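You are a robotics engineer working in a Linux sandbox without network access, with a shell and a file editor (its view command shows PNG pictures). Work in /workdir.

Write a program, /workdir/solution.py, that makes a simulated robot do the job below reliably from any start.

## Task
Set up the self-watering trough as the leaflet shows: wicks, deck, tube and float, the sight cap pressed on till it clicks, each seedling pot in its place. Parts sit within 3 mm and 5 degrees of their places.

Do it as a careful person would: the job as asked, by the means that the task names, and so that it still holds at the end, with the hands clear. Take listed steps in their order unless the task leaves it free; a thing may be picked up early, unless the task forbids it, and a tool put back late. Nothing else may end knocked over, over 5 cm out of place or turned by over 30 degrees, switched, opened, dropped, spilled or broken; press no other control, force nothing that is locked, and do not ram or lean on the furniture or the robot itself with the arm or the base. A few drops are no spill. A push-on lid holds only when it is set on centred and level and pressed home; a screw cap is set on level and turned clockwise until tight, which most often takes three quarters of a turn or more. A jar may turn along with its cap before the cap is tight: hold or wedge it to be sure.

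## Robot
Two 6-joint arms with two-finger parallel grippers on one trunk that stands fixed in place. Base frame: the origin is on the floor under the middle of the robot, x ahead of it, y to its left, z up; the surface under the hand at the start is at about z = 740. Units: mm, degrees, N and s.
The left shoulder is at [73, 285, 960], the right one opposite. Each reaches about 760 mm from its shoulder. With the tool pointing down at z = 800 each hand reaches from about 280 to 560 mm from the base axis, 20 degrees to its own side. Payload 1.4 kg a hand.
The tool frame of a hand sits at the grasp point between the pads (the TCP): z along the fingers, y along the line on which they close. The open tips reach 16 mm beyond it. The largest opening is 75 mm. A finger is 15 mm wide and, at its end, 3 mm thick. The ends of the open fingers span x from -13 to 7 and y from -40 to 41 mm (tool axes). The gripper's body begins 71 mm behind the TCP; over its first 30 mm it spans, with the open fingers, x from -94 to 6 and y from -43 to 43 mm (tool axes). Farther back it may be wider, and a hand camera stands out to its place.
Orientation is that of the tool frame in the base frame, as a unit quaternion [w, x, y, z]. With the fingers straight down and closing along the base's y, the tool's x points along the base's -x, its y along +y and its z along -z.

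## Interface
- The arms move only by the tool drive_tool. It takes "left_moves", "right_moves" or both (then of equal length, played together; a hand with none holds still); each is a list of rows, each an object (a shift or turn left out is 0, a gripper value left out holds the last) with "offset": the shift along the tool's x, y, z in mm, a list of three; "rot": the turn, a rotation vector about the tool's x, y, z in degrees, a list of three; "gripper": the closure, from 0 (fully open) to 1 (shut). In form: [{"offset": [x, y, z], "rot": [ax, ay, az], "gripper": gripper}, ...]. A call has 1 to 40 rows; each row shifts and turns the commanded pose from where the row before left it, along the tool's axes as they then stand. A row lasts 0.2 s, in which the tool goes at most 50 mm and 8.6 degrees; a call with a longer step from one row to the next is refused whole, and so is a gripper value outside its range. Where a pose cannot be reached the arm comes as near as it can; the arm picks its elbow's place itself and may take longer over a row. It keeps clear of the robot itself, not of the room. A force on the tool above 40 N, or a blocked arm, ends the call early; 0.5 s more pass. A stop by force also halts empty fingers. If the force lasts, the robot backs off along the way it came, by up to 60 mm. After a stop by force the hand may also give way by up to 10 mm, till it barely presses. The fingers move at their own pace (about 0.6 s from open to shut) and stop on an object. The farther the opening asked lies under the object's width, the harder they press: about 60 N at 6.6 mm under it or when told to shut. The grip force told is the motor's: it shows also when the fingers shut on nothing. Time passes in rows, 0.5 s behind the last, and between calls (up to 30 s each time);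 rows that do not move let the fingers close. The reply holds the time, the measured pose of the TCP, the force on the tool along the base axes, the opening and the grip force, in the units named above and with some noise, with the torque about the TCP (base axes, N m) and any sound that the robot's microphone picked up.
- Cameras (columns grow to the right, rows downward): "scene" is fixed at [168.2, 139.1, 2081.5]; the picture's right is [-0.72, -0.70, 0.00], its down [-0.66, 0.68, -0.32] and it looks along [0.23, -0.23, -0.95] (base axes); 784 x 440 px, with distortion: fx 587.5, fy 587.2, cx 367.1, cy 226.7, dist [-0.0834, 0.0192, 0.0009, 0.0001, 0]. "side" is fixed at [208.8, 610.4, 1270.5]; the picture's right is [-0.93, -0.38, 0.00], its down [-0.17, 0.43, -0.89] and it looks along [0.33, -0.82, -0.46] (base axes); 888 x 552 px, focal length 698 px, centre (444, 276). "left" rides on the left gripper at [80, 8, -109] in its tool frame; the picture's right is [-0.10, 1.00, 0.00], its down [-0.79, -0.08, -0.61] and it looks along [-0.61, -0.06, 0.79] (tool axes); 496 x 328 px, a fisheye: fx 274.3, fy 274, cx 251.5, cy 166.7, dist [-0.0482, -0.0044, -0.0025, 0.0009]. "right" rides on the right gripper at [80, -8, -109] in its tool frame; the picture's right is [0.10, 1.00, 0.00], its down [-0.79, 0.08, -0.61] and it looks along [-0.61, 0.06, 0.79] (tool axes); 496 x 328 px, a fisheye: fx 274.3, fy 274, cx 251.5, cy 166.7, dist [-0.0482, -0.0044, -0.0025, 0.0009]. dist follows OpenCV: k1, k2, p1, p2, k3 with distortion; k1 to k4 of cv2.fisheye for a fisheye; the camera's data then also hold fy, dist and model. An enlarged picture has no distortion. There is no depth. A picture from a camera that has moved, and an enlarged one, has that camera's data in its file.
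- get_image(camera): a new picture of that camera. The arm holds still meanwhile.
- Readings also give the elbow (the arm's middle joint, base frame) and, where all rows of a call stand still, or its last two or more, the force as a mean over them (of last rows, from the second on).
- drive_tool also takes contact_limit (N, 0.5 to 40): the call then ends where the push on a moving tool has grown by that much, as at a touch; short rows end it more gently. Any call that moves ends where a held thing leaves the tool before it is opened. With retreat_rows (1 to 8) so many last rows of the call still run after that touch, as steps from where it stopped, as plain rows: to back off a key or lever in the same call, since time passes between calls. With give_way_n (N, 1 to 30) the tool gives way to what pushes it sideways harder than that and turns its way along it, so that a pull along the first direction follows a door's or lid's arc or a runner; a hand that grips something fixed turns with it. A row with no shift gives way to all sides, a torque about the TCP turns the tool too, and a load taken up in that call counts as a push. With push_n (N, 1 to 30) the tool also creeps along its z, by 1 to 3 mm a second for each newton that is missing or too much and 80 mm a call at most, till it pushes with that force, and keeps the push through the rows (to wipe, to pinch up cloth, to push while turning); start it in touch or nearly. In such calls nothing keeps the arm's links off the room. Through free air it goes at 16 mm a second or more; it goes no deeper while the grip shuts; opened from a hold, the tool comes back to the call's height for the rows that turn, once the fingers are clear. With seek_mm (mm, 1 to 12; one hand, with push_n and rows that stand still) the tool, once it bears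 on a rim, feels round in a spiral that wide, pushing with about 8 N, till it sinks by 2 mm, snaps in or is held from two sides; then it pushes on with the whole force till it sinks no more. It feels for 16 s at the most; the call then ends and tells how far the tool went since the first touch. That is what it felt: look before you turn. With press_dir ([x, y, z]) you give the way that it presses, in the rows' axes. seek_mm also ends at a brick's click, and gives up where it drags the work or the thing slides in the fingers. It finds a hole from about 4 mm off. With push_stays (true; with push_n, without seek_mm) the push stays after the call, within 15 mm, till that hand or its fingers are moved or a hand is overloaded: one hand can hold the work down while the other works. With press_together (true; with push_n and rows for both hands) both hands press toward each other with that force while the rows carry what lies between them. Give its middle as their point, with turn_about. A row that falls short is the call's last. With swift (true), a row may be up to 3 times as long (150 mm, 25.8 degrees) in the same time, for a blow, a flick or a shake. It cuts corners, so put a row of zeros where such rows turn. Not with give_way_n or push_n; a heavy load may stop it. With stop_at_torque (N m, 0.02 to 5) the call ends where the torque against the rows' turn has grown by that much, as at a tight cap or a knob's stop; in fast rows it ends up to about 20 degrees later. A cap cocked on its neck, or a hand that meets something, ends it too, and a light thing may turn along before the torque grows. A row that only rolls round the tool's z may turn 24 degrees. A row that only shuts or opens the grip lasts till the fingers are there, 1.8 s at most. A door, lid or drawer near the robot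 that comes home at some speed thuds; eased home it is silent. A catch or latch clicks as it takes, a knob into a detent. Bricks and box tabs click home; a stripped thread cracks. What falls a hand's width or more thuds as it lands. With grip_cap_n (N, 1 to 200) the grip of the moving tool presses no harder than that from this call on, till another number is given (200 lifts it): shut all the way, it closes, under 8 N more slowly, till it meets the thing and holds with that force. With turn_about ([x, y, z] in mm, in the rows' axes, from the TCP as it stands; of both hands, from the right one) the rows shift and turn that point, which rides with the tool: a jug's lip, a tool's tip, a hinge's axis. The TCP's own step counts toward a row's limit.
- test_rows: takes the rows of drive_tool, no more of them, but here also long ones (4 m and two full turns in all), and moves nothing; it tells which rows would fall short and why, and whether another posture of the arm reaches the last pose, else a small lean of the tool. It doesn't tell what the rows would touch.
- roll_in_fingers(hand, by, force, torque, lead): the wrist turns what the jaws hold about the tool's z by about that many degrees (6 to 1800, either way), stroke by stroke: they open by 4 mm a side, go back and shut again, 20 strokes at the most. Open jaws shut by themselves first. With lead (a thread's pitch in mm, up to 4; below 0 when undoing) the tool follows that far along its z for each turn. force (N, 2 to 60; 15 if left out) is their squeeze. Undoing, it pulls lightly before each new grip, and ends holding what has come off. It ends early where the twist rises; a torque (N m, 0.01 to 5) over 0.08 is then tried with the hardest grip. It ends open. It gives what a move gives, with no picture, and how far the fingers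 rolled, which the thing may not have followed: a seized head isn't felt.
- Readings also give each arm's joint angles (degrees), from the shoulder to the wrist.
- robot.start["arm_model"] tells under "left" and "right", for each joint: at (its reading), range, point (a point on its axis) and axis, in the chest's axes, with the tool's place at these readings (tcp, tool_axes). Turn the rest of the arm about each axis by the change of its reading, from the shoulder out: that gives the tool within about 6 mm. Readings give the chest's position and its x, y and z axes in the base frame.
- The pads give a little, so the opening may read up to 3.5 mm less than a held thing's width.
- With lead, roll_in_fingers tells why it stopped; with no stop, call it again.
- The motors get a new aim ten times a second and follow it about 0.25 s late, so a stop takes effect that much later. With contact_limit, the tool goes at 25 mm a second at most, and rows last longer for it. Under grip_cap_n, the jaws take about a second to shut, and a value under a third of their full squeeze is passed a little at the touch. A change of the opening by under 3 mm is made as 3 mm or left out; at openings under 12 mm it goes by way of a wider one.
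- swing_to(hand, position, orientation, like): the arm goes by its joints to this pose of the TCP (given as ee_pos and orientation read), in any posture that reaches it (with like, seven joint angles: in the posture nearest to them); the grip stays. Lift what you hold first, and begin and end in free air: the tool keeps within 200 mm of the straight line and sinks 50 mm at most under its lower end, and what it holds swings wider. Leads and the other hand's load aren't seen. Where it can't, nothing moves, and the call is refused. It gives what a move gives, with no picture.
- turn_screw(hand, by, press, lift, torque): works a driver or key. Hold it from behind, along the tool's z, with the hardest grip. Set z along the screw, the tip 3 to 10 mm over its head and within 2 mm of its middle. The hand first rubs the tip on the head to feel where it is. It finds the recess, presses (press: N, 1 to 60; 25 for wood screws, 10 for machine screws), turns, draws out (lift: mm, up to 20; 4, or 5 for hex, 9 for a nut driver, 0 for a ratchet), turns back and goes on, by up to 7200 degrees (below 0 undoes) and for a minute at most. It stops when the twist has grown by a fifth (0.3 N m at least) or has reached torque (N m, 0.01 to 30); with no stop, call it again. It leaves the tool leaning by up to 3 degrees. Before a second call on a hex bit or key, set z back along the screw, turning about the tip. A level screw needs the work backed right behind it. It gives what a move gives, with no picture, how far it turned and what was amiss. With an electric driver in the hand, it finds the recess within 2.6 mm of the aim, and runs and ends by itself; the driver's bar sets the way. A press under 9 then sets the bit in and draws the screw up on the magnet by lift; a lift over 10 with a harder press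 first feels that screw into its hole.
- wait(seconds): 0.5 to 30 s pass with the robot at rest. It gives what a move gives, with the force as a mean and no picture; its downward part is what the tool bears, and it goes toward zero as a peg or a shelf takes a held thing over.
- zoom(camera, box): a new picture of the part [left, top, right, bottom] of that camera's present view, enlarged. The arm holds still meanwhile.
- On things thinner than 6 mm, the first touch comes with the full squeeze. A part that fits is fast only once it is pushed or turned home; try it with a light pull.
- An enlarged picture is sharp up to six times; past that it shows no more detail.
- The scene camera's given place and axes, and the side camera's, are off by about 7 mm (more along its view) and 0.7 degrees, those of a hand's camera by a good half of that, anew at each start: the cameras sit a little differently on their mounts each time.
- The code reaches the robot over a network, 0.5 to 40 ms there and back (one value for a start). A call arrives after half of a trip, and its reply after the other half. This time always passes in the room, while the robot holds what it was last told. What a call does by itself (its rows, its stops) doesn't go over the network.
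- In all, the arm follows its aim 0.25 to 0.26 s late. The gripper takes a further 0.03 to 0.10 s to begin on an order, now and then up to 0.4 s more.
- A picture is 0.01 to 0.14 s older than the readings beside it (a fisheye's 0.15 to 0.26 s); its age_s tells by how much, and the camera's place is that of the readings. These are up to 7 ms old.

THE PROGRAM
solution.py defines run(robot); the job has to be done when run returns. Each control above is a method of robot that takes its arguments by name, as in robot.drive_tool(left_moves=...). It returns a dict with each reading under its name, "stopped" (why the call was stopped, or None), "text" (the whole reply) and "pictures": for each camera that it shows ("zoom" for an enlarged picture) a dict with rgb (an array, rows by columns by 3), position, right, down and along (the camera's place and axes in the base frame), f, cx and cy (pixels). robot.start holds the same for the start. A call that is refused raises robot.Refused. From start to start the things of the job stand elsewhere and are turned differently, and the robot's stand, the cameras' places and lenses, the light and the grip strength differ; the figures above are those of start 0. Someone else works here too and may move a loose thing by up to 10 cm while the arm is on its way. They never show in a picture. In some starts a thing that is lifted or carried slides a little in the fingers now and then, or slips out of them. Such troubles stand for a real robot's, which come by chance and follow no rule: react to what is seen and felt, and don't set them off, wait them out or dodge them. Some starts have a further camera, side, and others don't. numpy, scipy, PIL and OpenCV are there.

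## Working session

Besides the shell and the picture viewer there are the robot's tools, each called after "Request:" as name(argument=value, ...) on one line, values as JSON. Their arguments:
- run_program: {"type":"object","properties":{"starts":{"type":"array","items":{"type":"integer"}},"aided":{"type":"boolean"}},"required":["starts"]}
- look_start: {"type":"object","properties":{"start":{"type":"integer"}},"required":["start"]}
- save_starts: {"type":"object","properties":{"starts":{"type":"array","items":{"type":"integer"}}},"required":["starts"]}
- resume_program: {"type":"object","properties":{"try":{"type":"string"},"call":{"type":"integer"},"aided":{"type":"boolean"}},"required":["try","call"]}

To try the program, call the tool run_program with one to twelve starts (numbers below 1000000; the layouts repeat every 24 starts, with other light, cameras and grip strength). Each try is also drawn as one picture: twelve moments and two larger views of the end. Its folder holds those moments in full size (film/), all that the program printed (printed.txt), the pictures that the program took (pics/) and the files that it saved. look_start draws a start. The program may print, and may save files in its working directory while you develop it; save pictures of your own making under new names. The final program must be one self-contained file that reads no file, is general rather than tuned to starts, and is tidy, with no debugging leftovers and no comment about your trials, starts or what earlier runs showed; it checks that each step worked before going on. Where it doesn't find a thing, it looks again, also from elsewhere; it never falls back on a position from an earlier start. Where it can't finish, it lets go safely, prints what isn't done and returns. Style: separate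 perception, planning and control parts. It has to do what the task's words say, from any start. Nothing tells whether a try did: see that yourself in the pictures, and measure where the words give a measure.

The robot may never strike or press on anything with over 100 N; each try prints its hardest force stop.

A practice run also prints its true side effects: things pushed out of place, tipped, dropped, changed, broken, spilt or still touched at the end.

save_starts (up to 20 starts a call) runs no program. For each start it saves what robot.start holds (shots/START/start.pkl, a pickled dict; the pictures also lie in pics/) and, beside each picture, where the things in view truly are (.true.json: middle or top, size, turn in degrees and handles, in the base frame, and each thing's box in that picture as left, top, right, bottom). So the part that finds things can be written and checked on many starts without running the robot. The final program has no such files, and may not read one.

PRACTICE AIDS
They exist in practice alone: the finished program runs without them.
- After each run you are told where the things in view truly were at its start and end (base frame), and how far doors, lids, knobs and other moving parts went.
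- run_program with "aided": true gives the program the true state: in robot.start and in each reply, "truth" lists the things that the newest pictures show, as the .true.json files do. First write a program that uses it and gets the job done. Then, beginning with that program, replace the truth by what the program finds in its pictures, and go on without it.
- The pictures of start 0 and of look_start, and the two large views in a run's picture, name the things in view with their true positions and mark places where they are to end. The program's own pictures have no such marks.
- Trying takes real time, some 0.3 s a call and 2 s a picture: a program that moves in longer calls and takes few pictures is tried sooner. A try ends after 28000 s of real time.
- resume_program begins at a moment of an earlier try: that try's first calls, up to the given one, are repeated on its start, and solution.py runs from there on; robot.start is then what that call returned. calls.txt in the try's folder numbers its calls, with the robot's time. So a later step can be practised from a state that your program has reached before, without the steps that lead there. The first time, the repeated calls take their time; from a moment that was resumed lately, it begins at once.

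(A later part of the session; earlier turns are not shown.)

View /workdir/v/a.png

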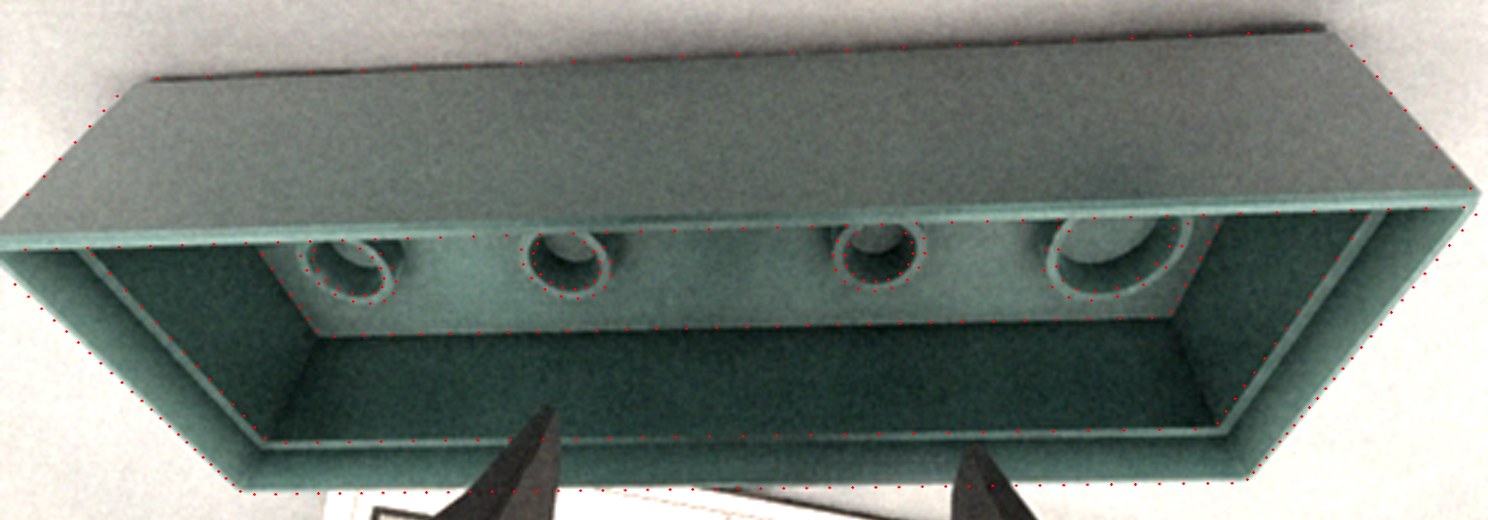

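View /workdir/v/b.png

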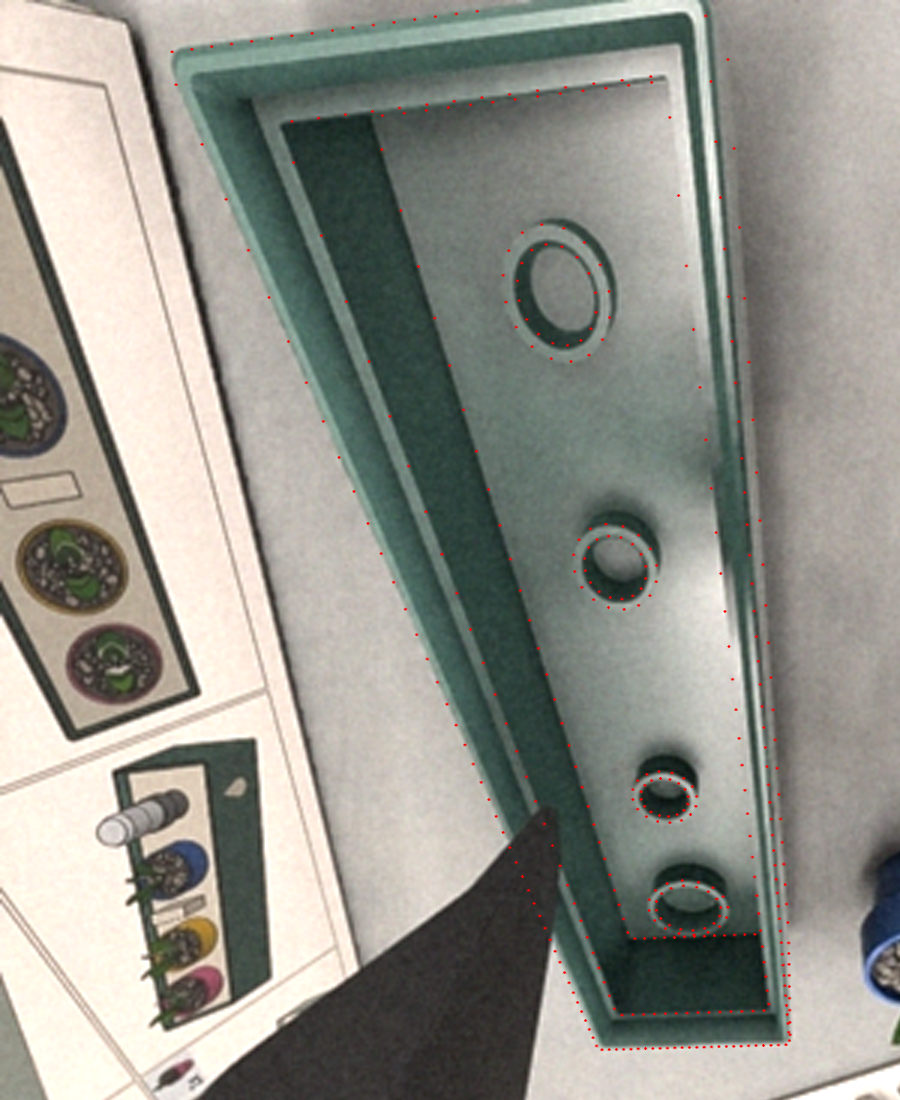

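```bash
cd /workdir; python3 - <<'E'
s=open('src/a_geometry.py').read()
old=s[s.index("    def _add(self"):s.index("    def cone(self")]
new='''    def _add(self, points, *rest):
        parts = [np.broadcast_to(np.asarray(a, float), points.shape) for a in (points, *rest)]
        self.edges = np.vstack([self.edges, np.hstack(parts)])

    def line(self, a, b, inside, cue, step=6.0, facing=(0, 0, 0)):
        a, b = np.array(a, float), np.array(b, float)
        n = max(2, int(round(np.linalg.norm(b - a) / step)))
        self._add(a + np.outer((np.arange(n) + 0.5) / n, b - a), unit(b - a), inside, cue, facing)

    def rectangle(self, hx, hy, z, inside, cue, step=6.0, facing=(0, 0)):
        """A level rectangle; `inside` and `facing` are given as (outward, upward)."""
        for out, half, spacing in (((0, hy, 0), (hx, 0, 0), step), ((hx, 0, 0), (0, hy, 0), step / 2)):
            for middle in (np.array(out), -np.array(out)):
                sides = [unit(middle) * v[0] + UP * v[1] for v in (inside, facing)]
                self.line(middle - half + UP * z, middle + half + UP * z, sides[0], cue, spacing, sides[1])

    def circle(self, r, z, inside, cue, x=0.0, n=24, facing=(0, 0)):
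        """A level circle; `inside` and `facing` are given as (outward, upward)."""
        out = ring_points(1.0, 0.0, n=n)
        self._add(out * r + (x, 0, z), np.cross(UP, out), out * inside[0] + UP * inside[1], cue,
                  out * facing[0] + UP * facing[1])

'''
s=s.replace(old,new).replace("np.zeros((0, 12))","np.zeros((0, 15))")
s=s.replace("        rows = [self.edges]\n","        rows = [self.edges[((eye - self.edges[:, :3]) * self.edges[:, 12:]).sum(1) >= 0, :12]]\n")
s=s.replace("""`inside`; a cue of zeros stands for a change of any kind.""","""`inside`; a cue of zeros stands for a change of any kind. An edge with a `facing`
    counts only for cameras on that side of it.""")
open('src/a_geometry.py','w').write(s)
E
cat > dev/calib.py <<'E'
from lib import *
def calibrate(fn,par,data,iters=6,fixed=(),reach=3,verbose=True,first_search=True):
    """data: list of dict(view,T,C,screens,(prior))"""
    keys=[k for k in par if k not in fixed]
    for it in range(iters):
        sh=fn(par); alt=[fn({**par,k:par[k]+0.01}) for k in keys]
        Hh=np.eye(len(keys))*0.2; g=np.zeros(len(keys)); res=[]; fs=[]
        for d in data:
            v=d['view']; pi=np.linalg.inv(d['C']); prior=d.setdefault('prior',d['T'])
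            f=fit_shape(v,sh,prior,d['C'],d['screens']) if (first_search and it in(0,iters//2)) else refine_pose(v,sh,d['T'],prior,pi,d['screens'])
            if f is None: continue
            d['T']=T=f.pose; d['fit']=f; fs.append(f.found)
            s=Samples(v,sh,T,d['screens']); eye=inv(T)[:3,3]; rows=sh.edges_from(eye)
            idx=np.argmin(((s.points[:,None]-rows[None,:,:3])**2).sum(2),1)
            off,stg=edge_offsets(v,s,reach)
            A=np.einsum('ni,nik->nk',s.normals,s.jacobian); B=[]
            for a in alt:
                r2=a.edges_from(eye)
                if len(r2)!=len(rows): B.append(np.zeros(len(s))); continue
                B.append(((v.project(apply(T,r2[idx,:3]))-s.pixels)*s.normals).sum(1)/0.01)
            B=np.array(B).T
            w=np.clip((stg-.03)/.08,0,1)/(1+(off/1.5)**2)**2/np.hypot(.35,.12*s.scale)**2*min(1,40/len(s))
            AA=A.T@(A*w[:,None])+pi; AB=A.T@(B*w[:,None]); Ar=A.T@(w*off)+pi@twist_between(T,prior)
            Hh+=B.T@(B*w[:,None])-AB.T@np.linalg.solve(AA,AB); g+=B.T@(w*off)-AB.T@np.linalg.solve(AA,Ar)
        dp=np.linalg.solve(Hh,g)
        for k,x in zip(keys,dp): par[k]+=float(np.clip(x*1.3,-1,1))
    sd=np.sqrt(np.diag(np.linalg.inv(Hh)))
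    print(' '.join(f'{k}={par[k]:.2f}({e:.2f})' for k,e in zip(keys,sd)),'| found',np.round(np.mean(fs),2),np.round(np.min(fs),2))
    return par
E
cat > dev/t5.py <<'E'
import sys,time; sys.path.insert(0,'dev')
from calib import *
def fn(p):
    s = Shape().bound((0, 0, 31), 145)
    L=min(p['lz'],p['lz2'])-0.1
    s.solid(box((-134.3, 134.3), (-39.3, 39.3), (2, L)), box((-p['lx']-.1, p['lx']+.1), (-p['ly']-.1, p['ly']+.1), (p['fz']-.1, 70)))
    s.solid(box((-134.2, 134.2), (-39.2, 39.2), (L, 61.3)), box((-132,132),(-37,37),(40,70)))
    s.rectangle(p['ox'], p['oy'], p['oz'], (-1, -1), ANY, facing=(-1,0))
    s.rectangle(p['ix'], p['iy'], p['iz'], (1, 0), ANY, facing=(1,-0.6))
    s.rectangle(p['bx'], p['by'], p['bz'], (0, 1), LIGHT, step=12, facing=(1,-0.2))
    s.rectangle(p['lx'], p['ly'], p['lz'], (1, 0), LIGHT, step=9, facing=(-1,0))
    s.rectangle(p['kx'], p['ky'], p['lz2'], (-1, 0), LIGHT, step=9, facing=(-1,0))
    s.rectangle(p['fx'], p['fy'], p['fz'], (-1, 0), LIGHT, step=9, facing=(-1,0))
    for i, j in itertools.product((1, -1), repeat=2):
        for fc in ((i*1.,0,0),(0,j*1.,0))[:1]: s.line((p['vx']*i, p['vy']*j, 6), (p['vx']*i, p['vy']*j, 58), (-i, j, 0), ANY, facing=(-i*40/135.,j,0))
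    for x, inner,o in [(x, p['wi'],p['wo']) for x in (-98,-p['s'],p['s'])] + [(98, p['ti'],p['to'])]:
        s.solid(drum(o-.2, 8, o-.2, p['sz'], x), drum(inner+.2, 0, inner+.2, 30, x))
        s.circle(inner, p['sz'], (1, 0), LIGHT, x, 16,facing=(-1,0.1))
        s.circle(o, p['sz'], (-1, 0), LIGHT, x, 16,facing=(1,0))
    return s
par=dict(ox=134.3,oy=39.3,oz=61.5,ix=132.5,iy=37.5,iz=61.8,bx=134.5,by=39.5,bz=1.5,lx=127.,ly=32.,lz=50.,kx=130.2,ky=35.2,lz2=50.,fx=127.,fy=32.,fz=8.,vx=134.5,vy=39.5,wi=8.7,wo=11.5,ti=13.7,to=16.5,s=40.,sz=18.)
L=pickle.load(open('runs/007_start0/log.pkl','rb'))
hs=[l for l in L if l[0]=='hzoom'][1:]
W=flat_pose(565,-209,740,99)
st=pickle.load(open('shots/0/start.pkl','rb')); mount=inv(frame(q2R(st['right_orientation']),st['right_ee_pos']))@camera_pose(st['pictures']['right'])
data=[]
for l in hs:
    v=View(l[3]); tool=v.told@inv(mount); tool2=shifted(frame(rot(np.array([.5,.7,.4])*DEG)@tool[:3,:3],tool[:3,3]),[1,0,-5])
    G=adj(inv(W)@tool); data.append(dict(view=v,T=inv(tool2@mount)@W,C=G@np.diag(np.r_[[4.]*3,[1*DEG]*3]**2)@G.T,screens=[(hand_shape(75),inv(mount),5)],tool=tool,q=l[5]))
calibrate(fn,par,data,12,fixed=('oz',))
for d in data:
    tt=W@inv(d['T'])@inv(mount); tool=d['tool']; f=d['fit']
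    print(d['q'][[0,1,3,4,5,6]],'dp',tt[:3,3]-tool[:3,3],'dr',rotvec(tt[:3,:3]@tool[:3,:3].T)/DEG,f'{f.found:.2f} {f.count}')
pickle.dump([(d['q'],d['tool'],W@inv(d['T']),d['fit'].info,d['T']) for d in data],open('/tmp/cams2.pkl','wb'))
E
python3 dev/t5.py
```

```text
ox=132.54(0.10) oy=37.41(0.12) ix=132.50(2.24) iy=36.94(2.24) iz=59.91(2.24) bx=134.50(2.24) by=38.99(2.24) bz=2.50(2.24) lx=127.13(0.09) ly=32.09(0.11) lz=48.62(0.10) kx=130.01(0.09) ky=35.12(0.11) lz2=49.11(0.10) fx=126.52(0.11) fy=31.87(0.12) fz=7.55(0.19) vx=134.63(0.35) vy=37.26(1.66) wi=8.93(0.04) wo=11.36(0.05) ti=13.80(0.10) to=16.26(0.12) s=40.03(0.05) sz=17.60(0.15) | found 0.93 0.76
[11.5 63.6 28.9 85.7 90.  11.6] dp [ -1.27  -1.75 -11.1 ] dr [0.01 2.06 0.53] 0.99 180
[ 4.8 58.5 45.3 76.5 90.2  5. ] dp [ 4.49 -0.79 -7.26] dr [0.64 0.91 0.48] 0.98 129
[16.1 57.  47.2 66.8 92.5 15.8] dp [ 4.92 -4.69 -7.67] dr [0.24 1.13 0.59] 0.98 234
[12.1 47.4 67.7 45.5 93.8 11.5] dp [ 5.08 -1.94 -7.29] dr [0.12 1.19 0.82] 0.98 259
[12.3 39.4 79.5 31.7 96.  11. ] dp [ 6.14 -3.97 -6.23] dr [-0.08  1.    0.83] 0.99 283
[ 13.9  62.3  32.6  84.7  90.3 -15.8] dp [ 4.38 -1.36 -7.78] dr [0.76 0.78 0.38] 0.99 215
[ 18.4  65.6  26.1  85.5  90.1 -29.1] dp [ 5.05  0.04 -8.56] dr [0.87 0.62 0.45] 0.96 234
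[ 19.6  61.6  35.2  83.5  90.1 -58.1] dp [ 1.59  1.82 -8.7 ] dr [0.78 1.17 0.24] 0.96 211
[ 19.5  61.4  41.1  77.2  90.  -68.2] dp [ 0.25  4.1  -8.75] dr [0.85 1.15 0.48] 0.89 254
[ 22.8  63.9  36.2  87.1 107.7 -64.2] dp [  1.88   0.22 -10.92] dr [1.28 1.46 0.28] 0.98 193
[ 18.   57.5  50.8  82.6 117.8 -67.4] dp [ -0.5    1.99 -12.02] dr [1.23 1.57 0.34] 0.98 116
[ 21.5  62.5  41.8  87.3 117.6 -63.9] dp [ 2.17 -1.21 -9.6 ] dr [1.13 1.34 0.01] 0.93 136
[ 22.1  62.7  41.5  87.5 117.5 -63.2] dp [  1.17  -1.63 -10.93] dr [1.07 1.62 0.05] 0.96 139
[  8.   48.8  56.9  72.1  80.  -80.1] dp [-0.22  7.22 -6.58] dr [0.69 0.81 0.66] 0.94 272
[  4.5  44.2  65.   63.1  82.4 -43.8] dp [ 2.64  6.01 -6.44] dr [0.95 0.57 0.69] 0.86 236
[-3.7 49.7 55.3 73.5 89.1  7.5] dp [ 3.2   0.79 -6.76] dr [0.82 0.43 0.38] 0.82 174
[-12.   48.9  58.   72.6  89.5  39.3] dp [ 0.05 -1.95 -5.98] dr [0.85 0.69 0.19] 0.90 108
[-17.2  50.5  53.8  74.5  89.5  74.1] dp [-3.36 -3.45 -6.07] dr [1.55 1.24 0.74] 0.98 125
[-20.4  53.3  56.7  77.2  66.1  69.5] dp [-0.67 -0.85 -6.29] dr [1.11 0.41 0.41] 0.96 216
[-13.5  46.8  62.5  67.1 103.7  77.6] dp [-4.54 -6.49 -6.16] dr [1.98 1.5  0.34] 0.99 82
[ -7.3  37.3  77.1  50.6 103.7  43.1] dp [-2.48 -4.01 -6.39] dr [-0.15  0.87 -0.71] 0.82 130
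[-4.  49.2 56.4 73.  89.7  8. ] dp [ 3.17 -2.3  -6.88] dr [0.76 0.59 0.07] 0.76 169
[-2.9 33.5 79.6 66.2 89.7  8.8] dp [ 2.77 -1.11 -6.91] dr [0.76 0.58 0.06] 0.90 115
[-3.7 49.3 56.2 73.  89.7  8.1] dp [ 3.77  0.74 -6.88] dr [0.66 0.48 0.29] 0.76 171
```

```bash
cd /workdir; cat > dev/t6.py <<'E'
import sys,time; sys.path.insert(0,'dev')
from lib import *
L=pickle.load(open('runs/007_start0/log.pkl','rb'))
hs=[l for l in L if l[0]=='hzoom'][1:]
D=pickle.load(open('/tmp/cams2.pkl','rb'))
st=pickle.load(open('shots/0/start.pkl','rb')); mount=inv(frame(q2R(st['right_orientation']),st['right_ee_pos']))@camera_pose(st['pictures']['right'])
hand=hand_shape(75)
s=10; ys=np.arange(26,46,1/s); zs=np.arange(68,-4,-1/s); tiles=[]
for sg in (1,-1):
    acc=0; each=[]
    for l,d in zip(hs,D):
        v=View(l[3]); T=d[4]; eye=inv(T)[:3,3]
        xs=np.arange(-110,111,5.); c=apply(T,np.c_[xs,np.full(len(xs),38*sg),np.full(len(xs),55)])
        ok=v.holds(v.project(c),25)&~hand.hides(apply(mount,c),mount[:3,3],8)
        if ok.sum()<12: continue
        Y,Z=np.meshgrid(ys*sg,zs); im=0
        for x in xs[ok]:
            px=v.project(apply(T,np.stack([np.full_like(Y,x),Y,Z],-1))).astype(np.float32)
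            im=im+cv2.remap(v.log,px,None,cv2.INTER_CUBIC,borderMode=cv2.BORDER_REPLICATE)
        im/=ok.sum(); im=cv2.GaussianBlur(im,(0,0),1.5)
        g=np.sqrt((cv2.Sobel(im,-1,1,0)**2+cv2.Sobel(im,-1,0,1)**2).sum(2))
        ang=np.degrees(np.arctan2(eye[1]*sg-38,eye[2]-60))
        each.append((ang,np.exp(im)-20)); acc=acc+g/(g+0.3)
    each.sort(key=lambda e:e[0]); 
    for ang,im in [each[0],each[len(each)//2],each[-1]]:
        t=np.clip(im[:,:,::-1]*1.6,0,255).astype(np.uint8).copy(); cv2.putText(t,f'{ang:.0f}',(0,700),0,.6,(0,0,255)); tiles.append(t)
    tiles.append(cv2.cvtColor((acc/acc.max()*255).astype(np.uint8),cv2.COLOR_GRAY2BGR))
for t in tiles:
    for y in range(30,46,5):
        for z in range(0,68,5): cv2.circle(t,(int((y-26)*s),int((68-z)*s)),1+(z%10==0),(0,0,255),-1)
grid(tiles,8)
E
python3 dev/t6.py && echo ok
```

```text
ok
```

View /workdir/v/a.png

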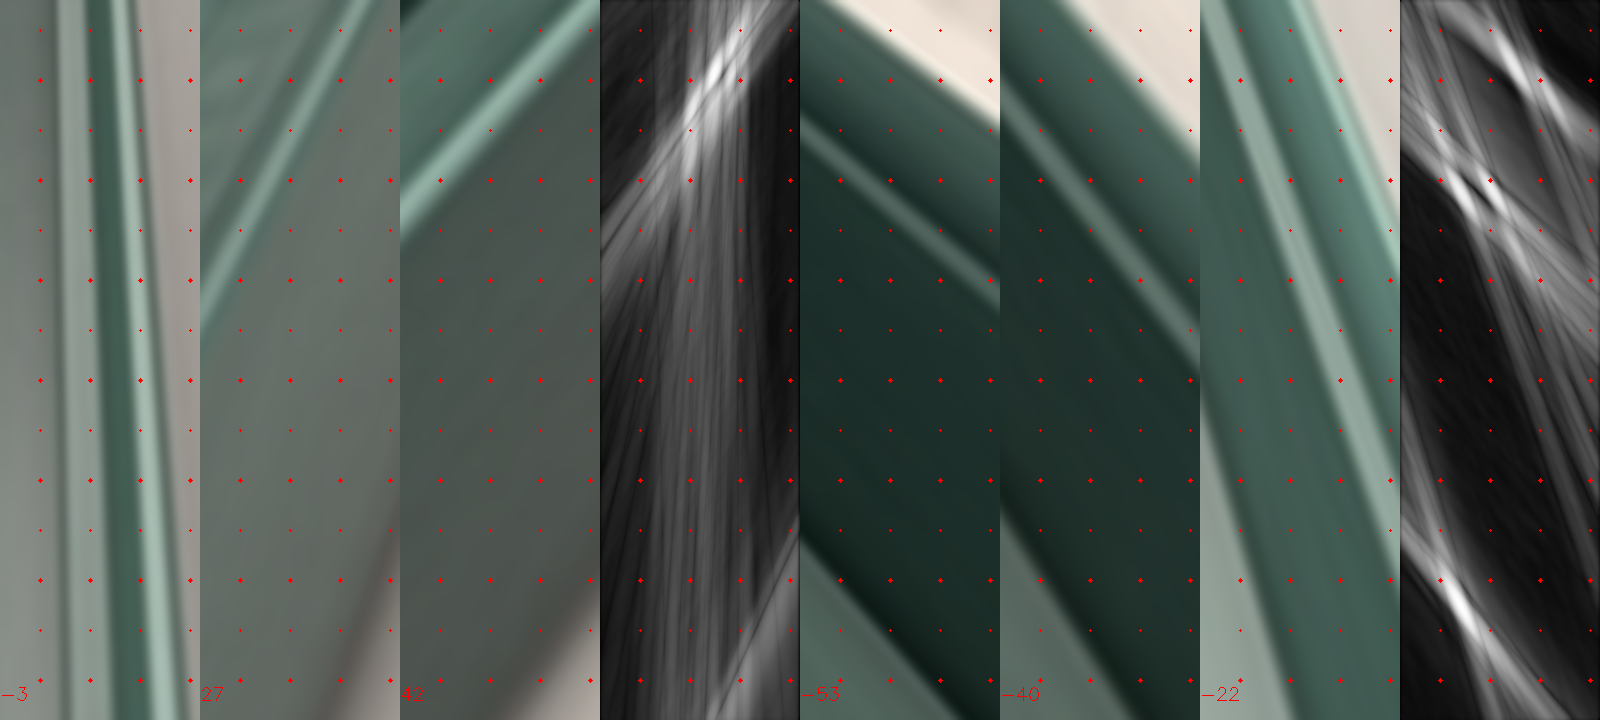

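```bash
cd /workdir; python3 - <<'E'
s=open('dev/t5.py').read()
s=s.replace("s.solid(box((-134.3, 134.3), (-39.3, 39.3), (2, L))","s.solid(box((-133.5, 133.5), (-38.5, 38.5), (3, L))").replace("s.solid(box((-134.2, 134.2), (-39.2, 39.2), (L, 61.3)), box((-132,132),(-37,37),(40,70)))","s.solid(box((-133.4, 133.4), (-38.4, 38.4), (L, 60.5)), box((-132.9,132.9),(-37.9,37.9),(40,70)))")
s=s.replace("ox=134.3,oy=39.3,oz=61.5,ix=132.5,iy=37.5,iz=61.8","ox=133.8,oy=38.8,oz=61.5,ix=132.5,iy=37.5,iz=61.4").replace("fixed=('oz',)","fixed=('lz',)").replace("(1, 0), ANY, facing=(1,-0.6)","(1, 1*0), LIGHT, facing=(1,-0.25)").replace("fx=127.,fy=32.,fz=8.","fx=126.7,fy=32.,fz=8.4")
open('dev/t5.py','w').write(s)
E
python3 dev/t5.py | head -1
cat > dev/t7.py <<'E'
import sys,time; sys.path.insert(0,'dev')
from lib import *
import kin
from scipy.optimize import least_squares
D=pickle.load(open('/tmp/cams2.pkl','rb'))
st=pickle.load(open('shots/0/start.pkl','rb')); mount=inv(frame(q2R(st['right_orientation']),st['right_ee_pos']))@camera_pose(st['pictures']['right'])
a=kin.Arm(st,'right'); W=flat_pose(565,-209,740,99)
def res(x,mode):
    out=[]
    for q,tool,cam,info,T in D:
        q=q[kin.IDX]; p0,R0,J,pt=a.fk(q,True)
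        com=[(pt[1]+pt[2])/2,(pt[2]+pt[3])/2,pt[4],(pt[5]+p0)/2]; m=[1.2,1.0,0.6,0.7]; first=[1,2,3,5]
        tau=np.array([sum(mm*np.cross(c-pt[j],[0,0,-9.8])@J[3:,j] for c,mm,f in zip(com,m,first) if f>=j) for j in range(6)])/1000
        dq=x[:6]+mode*x[12:18]*tau
        p1,R1=a.fk(q+dq); tt=frame(R1,p1)@inv(frame(R0,p0))@tool
        c=twisted(tt@mount,x[6:12]*np.r_[1,1,1,DEG,DEG,DEG])
        t2=cam@inv(mount); t1=c@inv(mount); t2=flat_pose(565,-209,740,99)@flat_pose(*x[18:20],0,x[20])@inv(W)@t2
        out.append(np.r_[t2[:3,3]-t1[:3,3],rotvec(t2[:3,:3]@t1[:3,:3].T)/DEG*3])
    return np.array(out)
pri=np.r_[[1/2]*6,[1/4]*3,[1/.4]*3,[1/2]*6,[3]*3]
for mode in (0,1):
    r=least_squares(lambda x:np.r_[res(x,mode).ravel(),x*pri],np.zeros(21),loss='soft_l1')
    print(r.x); e=res(r.x,mode); e[:,3:]/=3; print('rms',e.std(0))
for d,ee in zip(D,e): print(d[0][kin.IDX],ee)
E
python3 dev/t7.py
```

```text
ox=132.43(0.10) oy=37.41(0.12) oz=62.91(0.12) ix=132.50(2.24) iy=37.25(0.44) iz=62.27(0.74) bx=134.50(2.24) by=39.76(0.54) bz=5.01(1.25) lx=127.06(0.09) ly=32.10(0.11) kx=129.95(0.10) ky=35.11(0.11) lz2=50.49(0.13) fx=126.51(0.11) fy=31.80(0.12) fz=8.93(0.20) vx=134.21(0.16) vy=38.79(0.13) wi=8.94(0.04) wo=11.37(0.05) ti=13.79(0.12) to=16.28(0.13) s=40.01(0.06) sz=18.91(0.16) | found 0.88 0.71
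[-0.41  0.63 -0.9   1.31 -1.13 -1.08 -0.98 -0.28  6.86 -0.17 -0.29 -0.23  0.    0.    0.    0.   -0.   -0.   -0.03  1.62  0.27]
rms [1.46 1.42 1.02 0.33 0.28 0.32]
[-0.41  0.07 -1.23  1.53 -1.1  -1.16 -0.91 -0.85  7.77 -0.27 -0.25 -0.21  0.    0.06 -0.01  0.65 -0.42 -0.   -0.03  1.46  0.37]
rms [1.44 1.38 0.94 0.34 0.25 0.32]
[11.5 63.6 28.9 85.7 90.  11.6] [-4.22  0.1  -3.53 -0.53  1.02  0.2 ]
[ 4.8 58.5 45.3 76.5 90.2  5. ] [ 0.94  0.76  0.17 -0.13 -0.04  0.04]
[16.1 57.  47.2 66.8 92.5 15.8] [ 0.95 -2.18 -0.33 -0.03  0.09  0.09]
[12.1 47.4 67.7 45.5 93.8 11.5] [ 0.23  0.58 -0.53  0.04  0.05  0.24]
[12.3 39.4 79.5 31.7 96.  11. ] [ 0.85 -1.11 -0.05  0.08 -0.13  0.17]
[ 13.9  62.3  32.6  84.7  90.3 -15.8] [ 1.33 -1.58  0.02 -0.01 -0.07 -0.06]
[ 18.4  65.6  26.1  85.5  90.1 -29.1] [ 2.55 -1.21 -0.1   0.19 -0.2   0.  ]
[ 19.6  61.6  35.2  83.5  90.1 -58.1] [ 0.66 -1.44  0.04 -0.11  0.27 -0.15]
[ 19.5  61.4  41.1  77.2  90.  -68.2] [-0.32  0.47  0.21 -0.09  0.11  0.09]
[ 22.8  63.9  36.2  87.1 107.7 -64.2] [ 1.19 -0.6  -0.6   0.41  0.15 -0.06]
[ 18.   57.5  50.8  82.6 117.8 -67.4] [-2.71  3.06  0.21  0.03 -0.06  0.06]
[ 21.5  62.5  41.8  87.3 117.6 -63.9] [ 0.99 -0.07  1.58  0.09 -0.11 -0.29]
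[ 22.1  62.7  41.5  87.5 117.5 -63.2] [ 0.09 -0.41 -0.03 -0.01  0.2  -0.28]
[  8.   48.8  56.9  72.1  80.  -80.1] [-0.52  1.52  0.27 -0.55  0.2   0.29]
[  4.5  44.2  65.   63.1  82.4 -43.8] [-0.93  2.48 -0.1   0.06 -0.    0.25]
[-3.7 49.7 55.3 73.5 89.1  7.5] [ 0.27  1.41  0.54  0.1  -0.17  0.1 ]
[-12.   48.9  58.   72.6  89.5  39.3] [-0.28  1.38  1.13 -0.09 -0.01 -0.2 ]
[-17.2  50.5  53.8  74.5  89.5  74.1] [0.66 0.05 0.87 0.34 0.34 0.3 ]
[-20.4  53.3  56.7  77.2  66.1  69.5] [ 1.27  0.07 -0.21 -0.03  0.34  0.2 ]
[-13.5  46.8  62.5  67.1 103.7  77.6] [ 0.14 -1.79 -0.98  1.    0.04 -0.01]
[ -7.3  37.3  77.1  50.6 103.7  43.1] [-1.74  2.01  0.17 -0.91  0.   -1.28]
[-4.  49.2 56.4 73.  89.7  8. ] [-0.06 -1.33  0.34  0.   -0.09 -0.27]
[-2.9 33.5 79.6 66.2 89.7  8.8] [-2.06 -0.27 -1.29 -0.08 -0.13 -0.39]
[-3.7 49.3 56.2 73.  89.7  8.1] [ 0.55  1.18  0.52 -0.03 -0.18  0.02]
```

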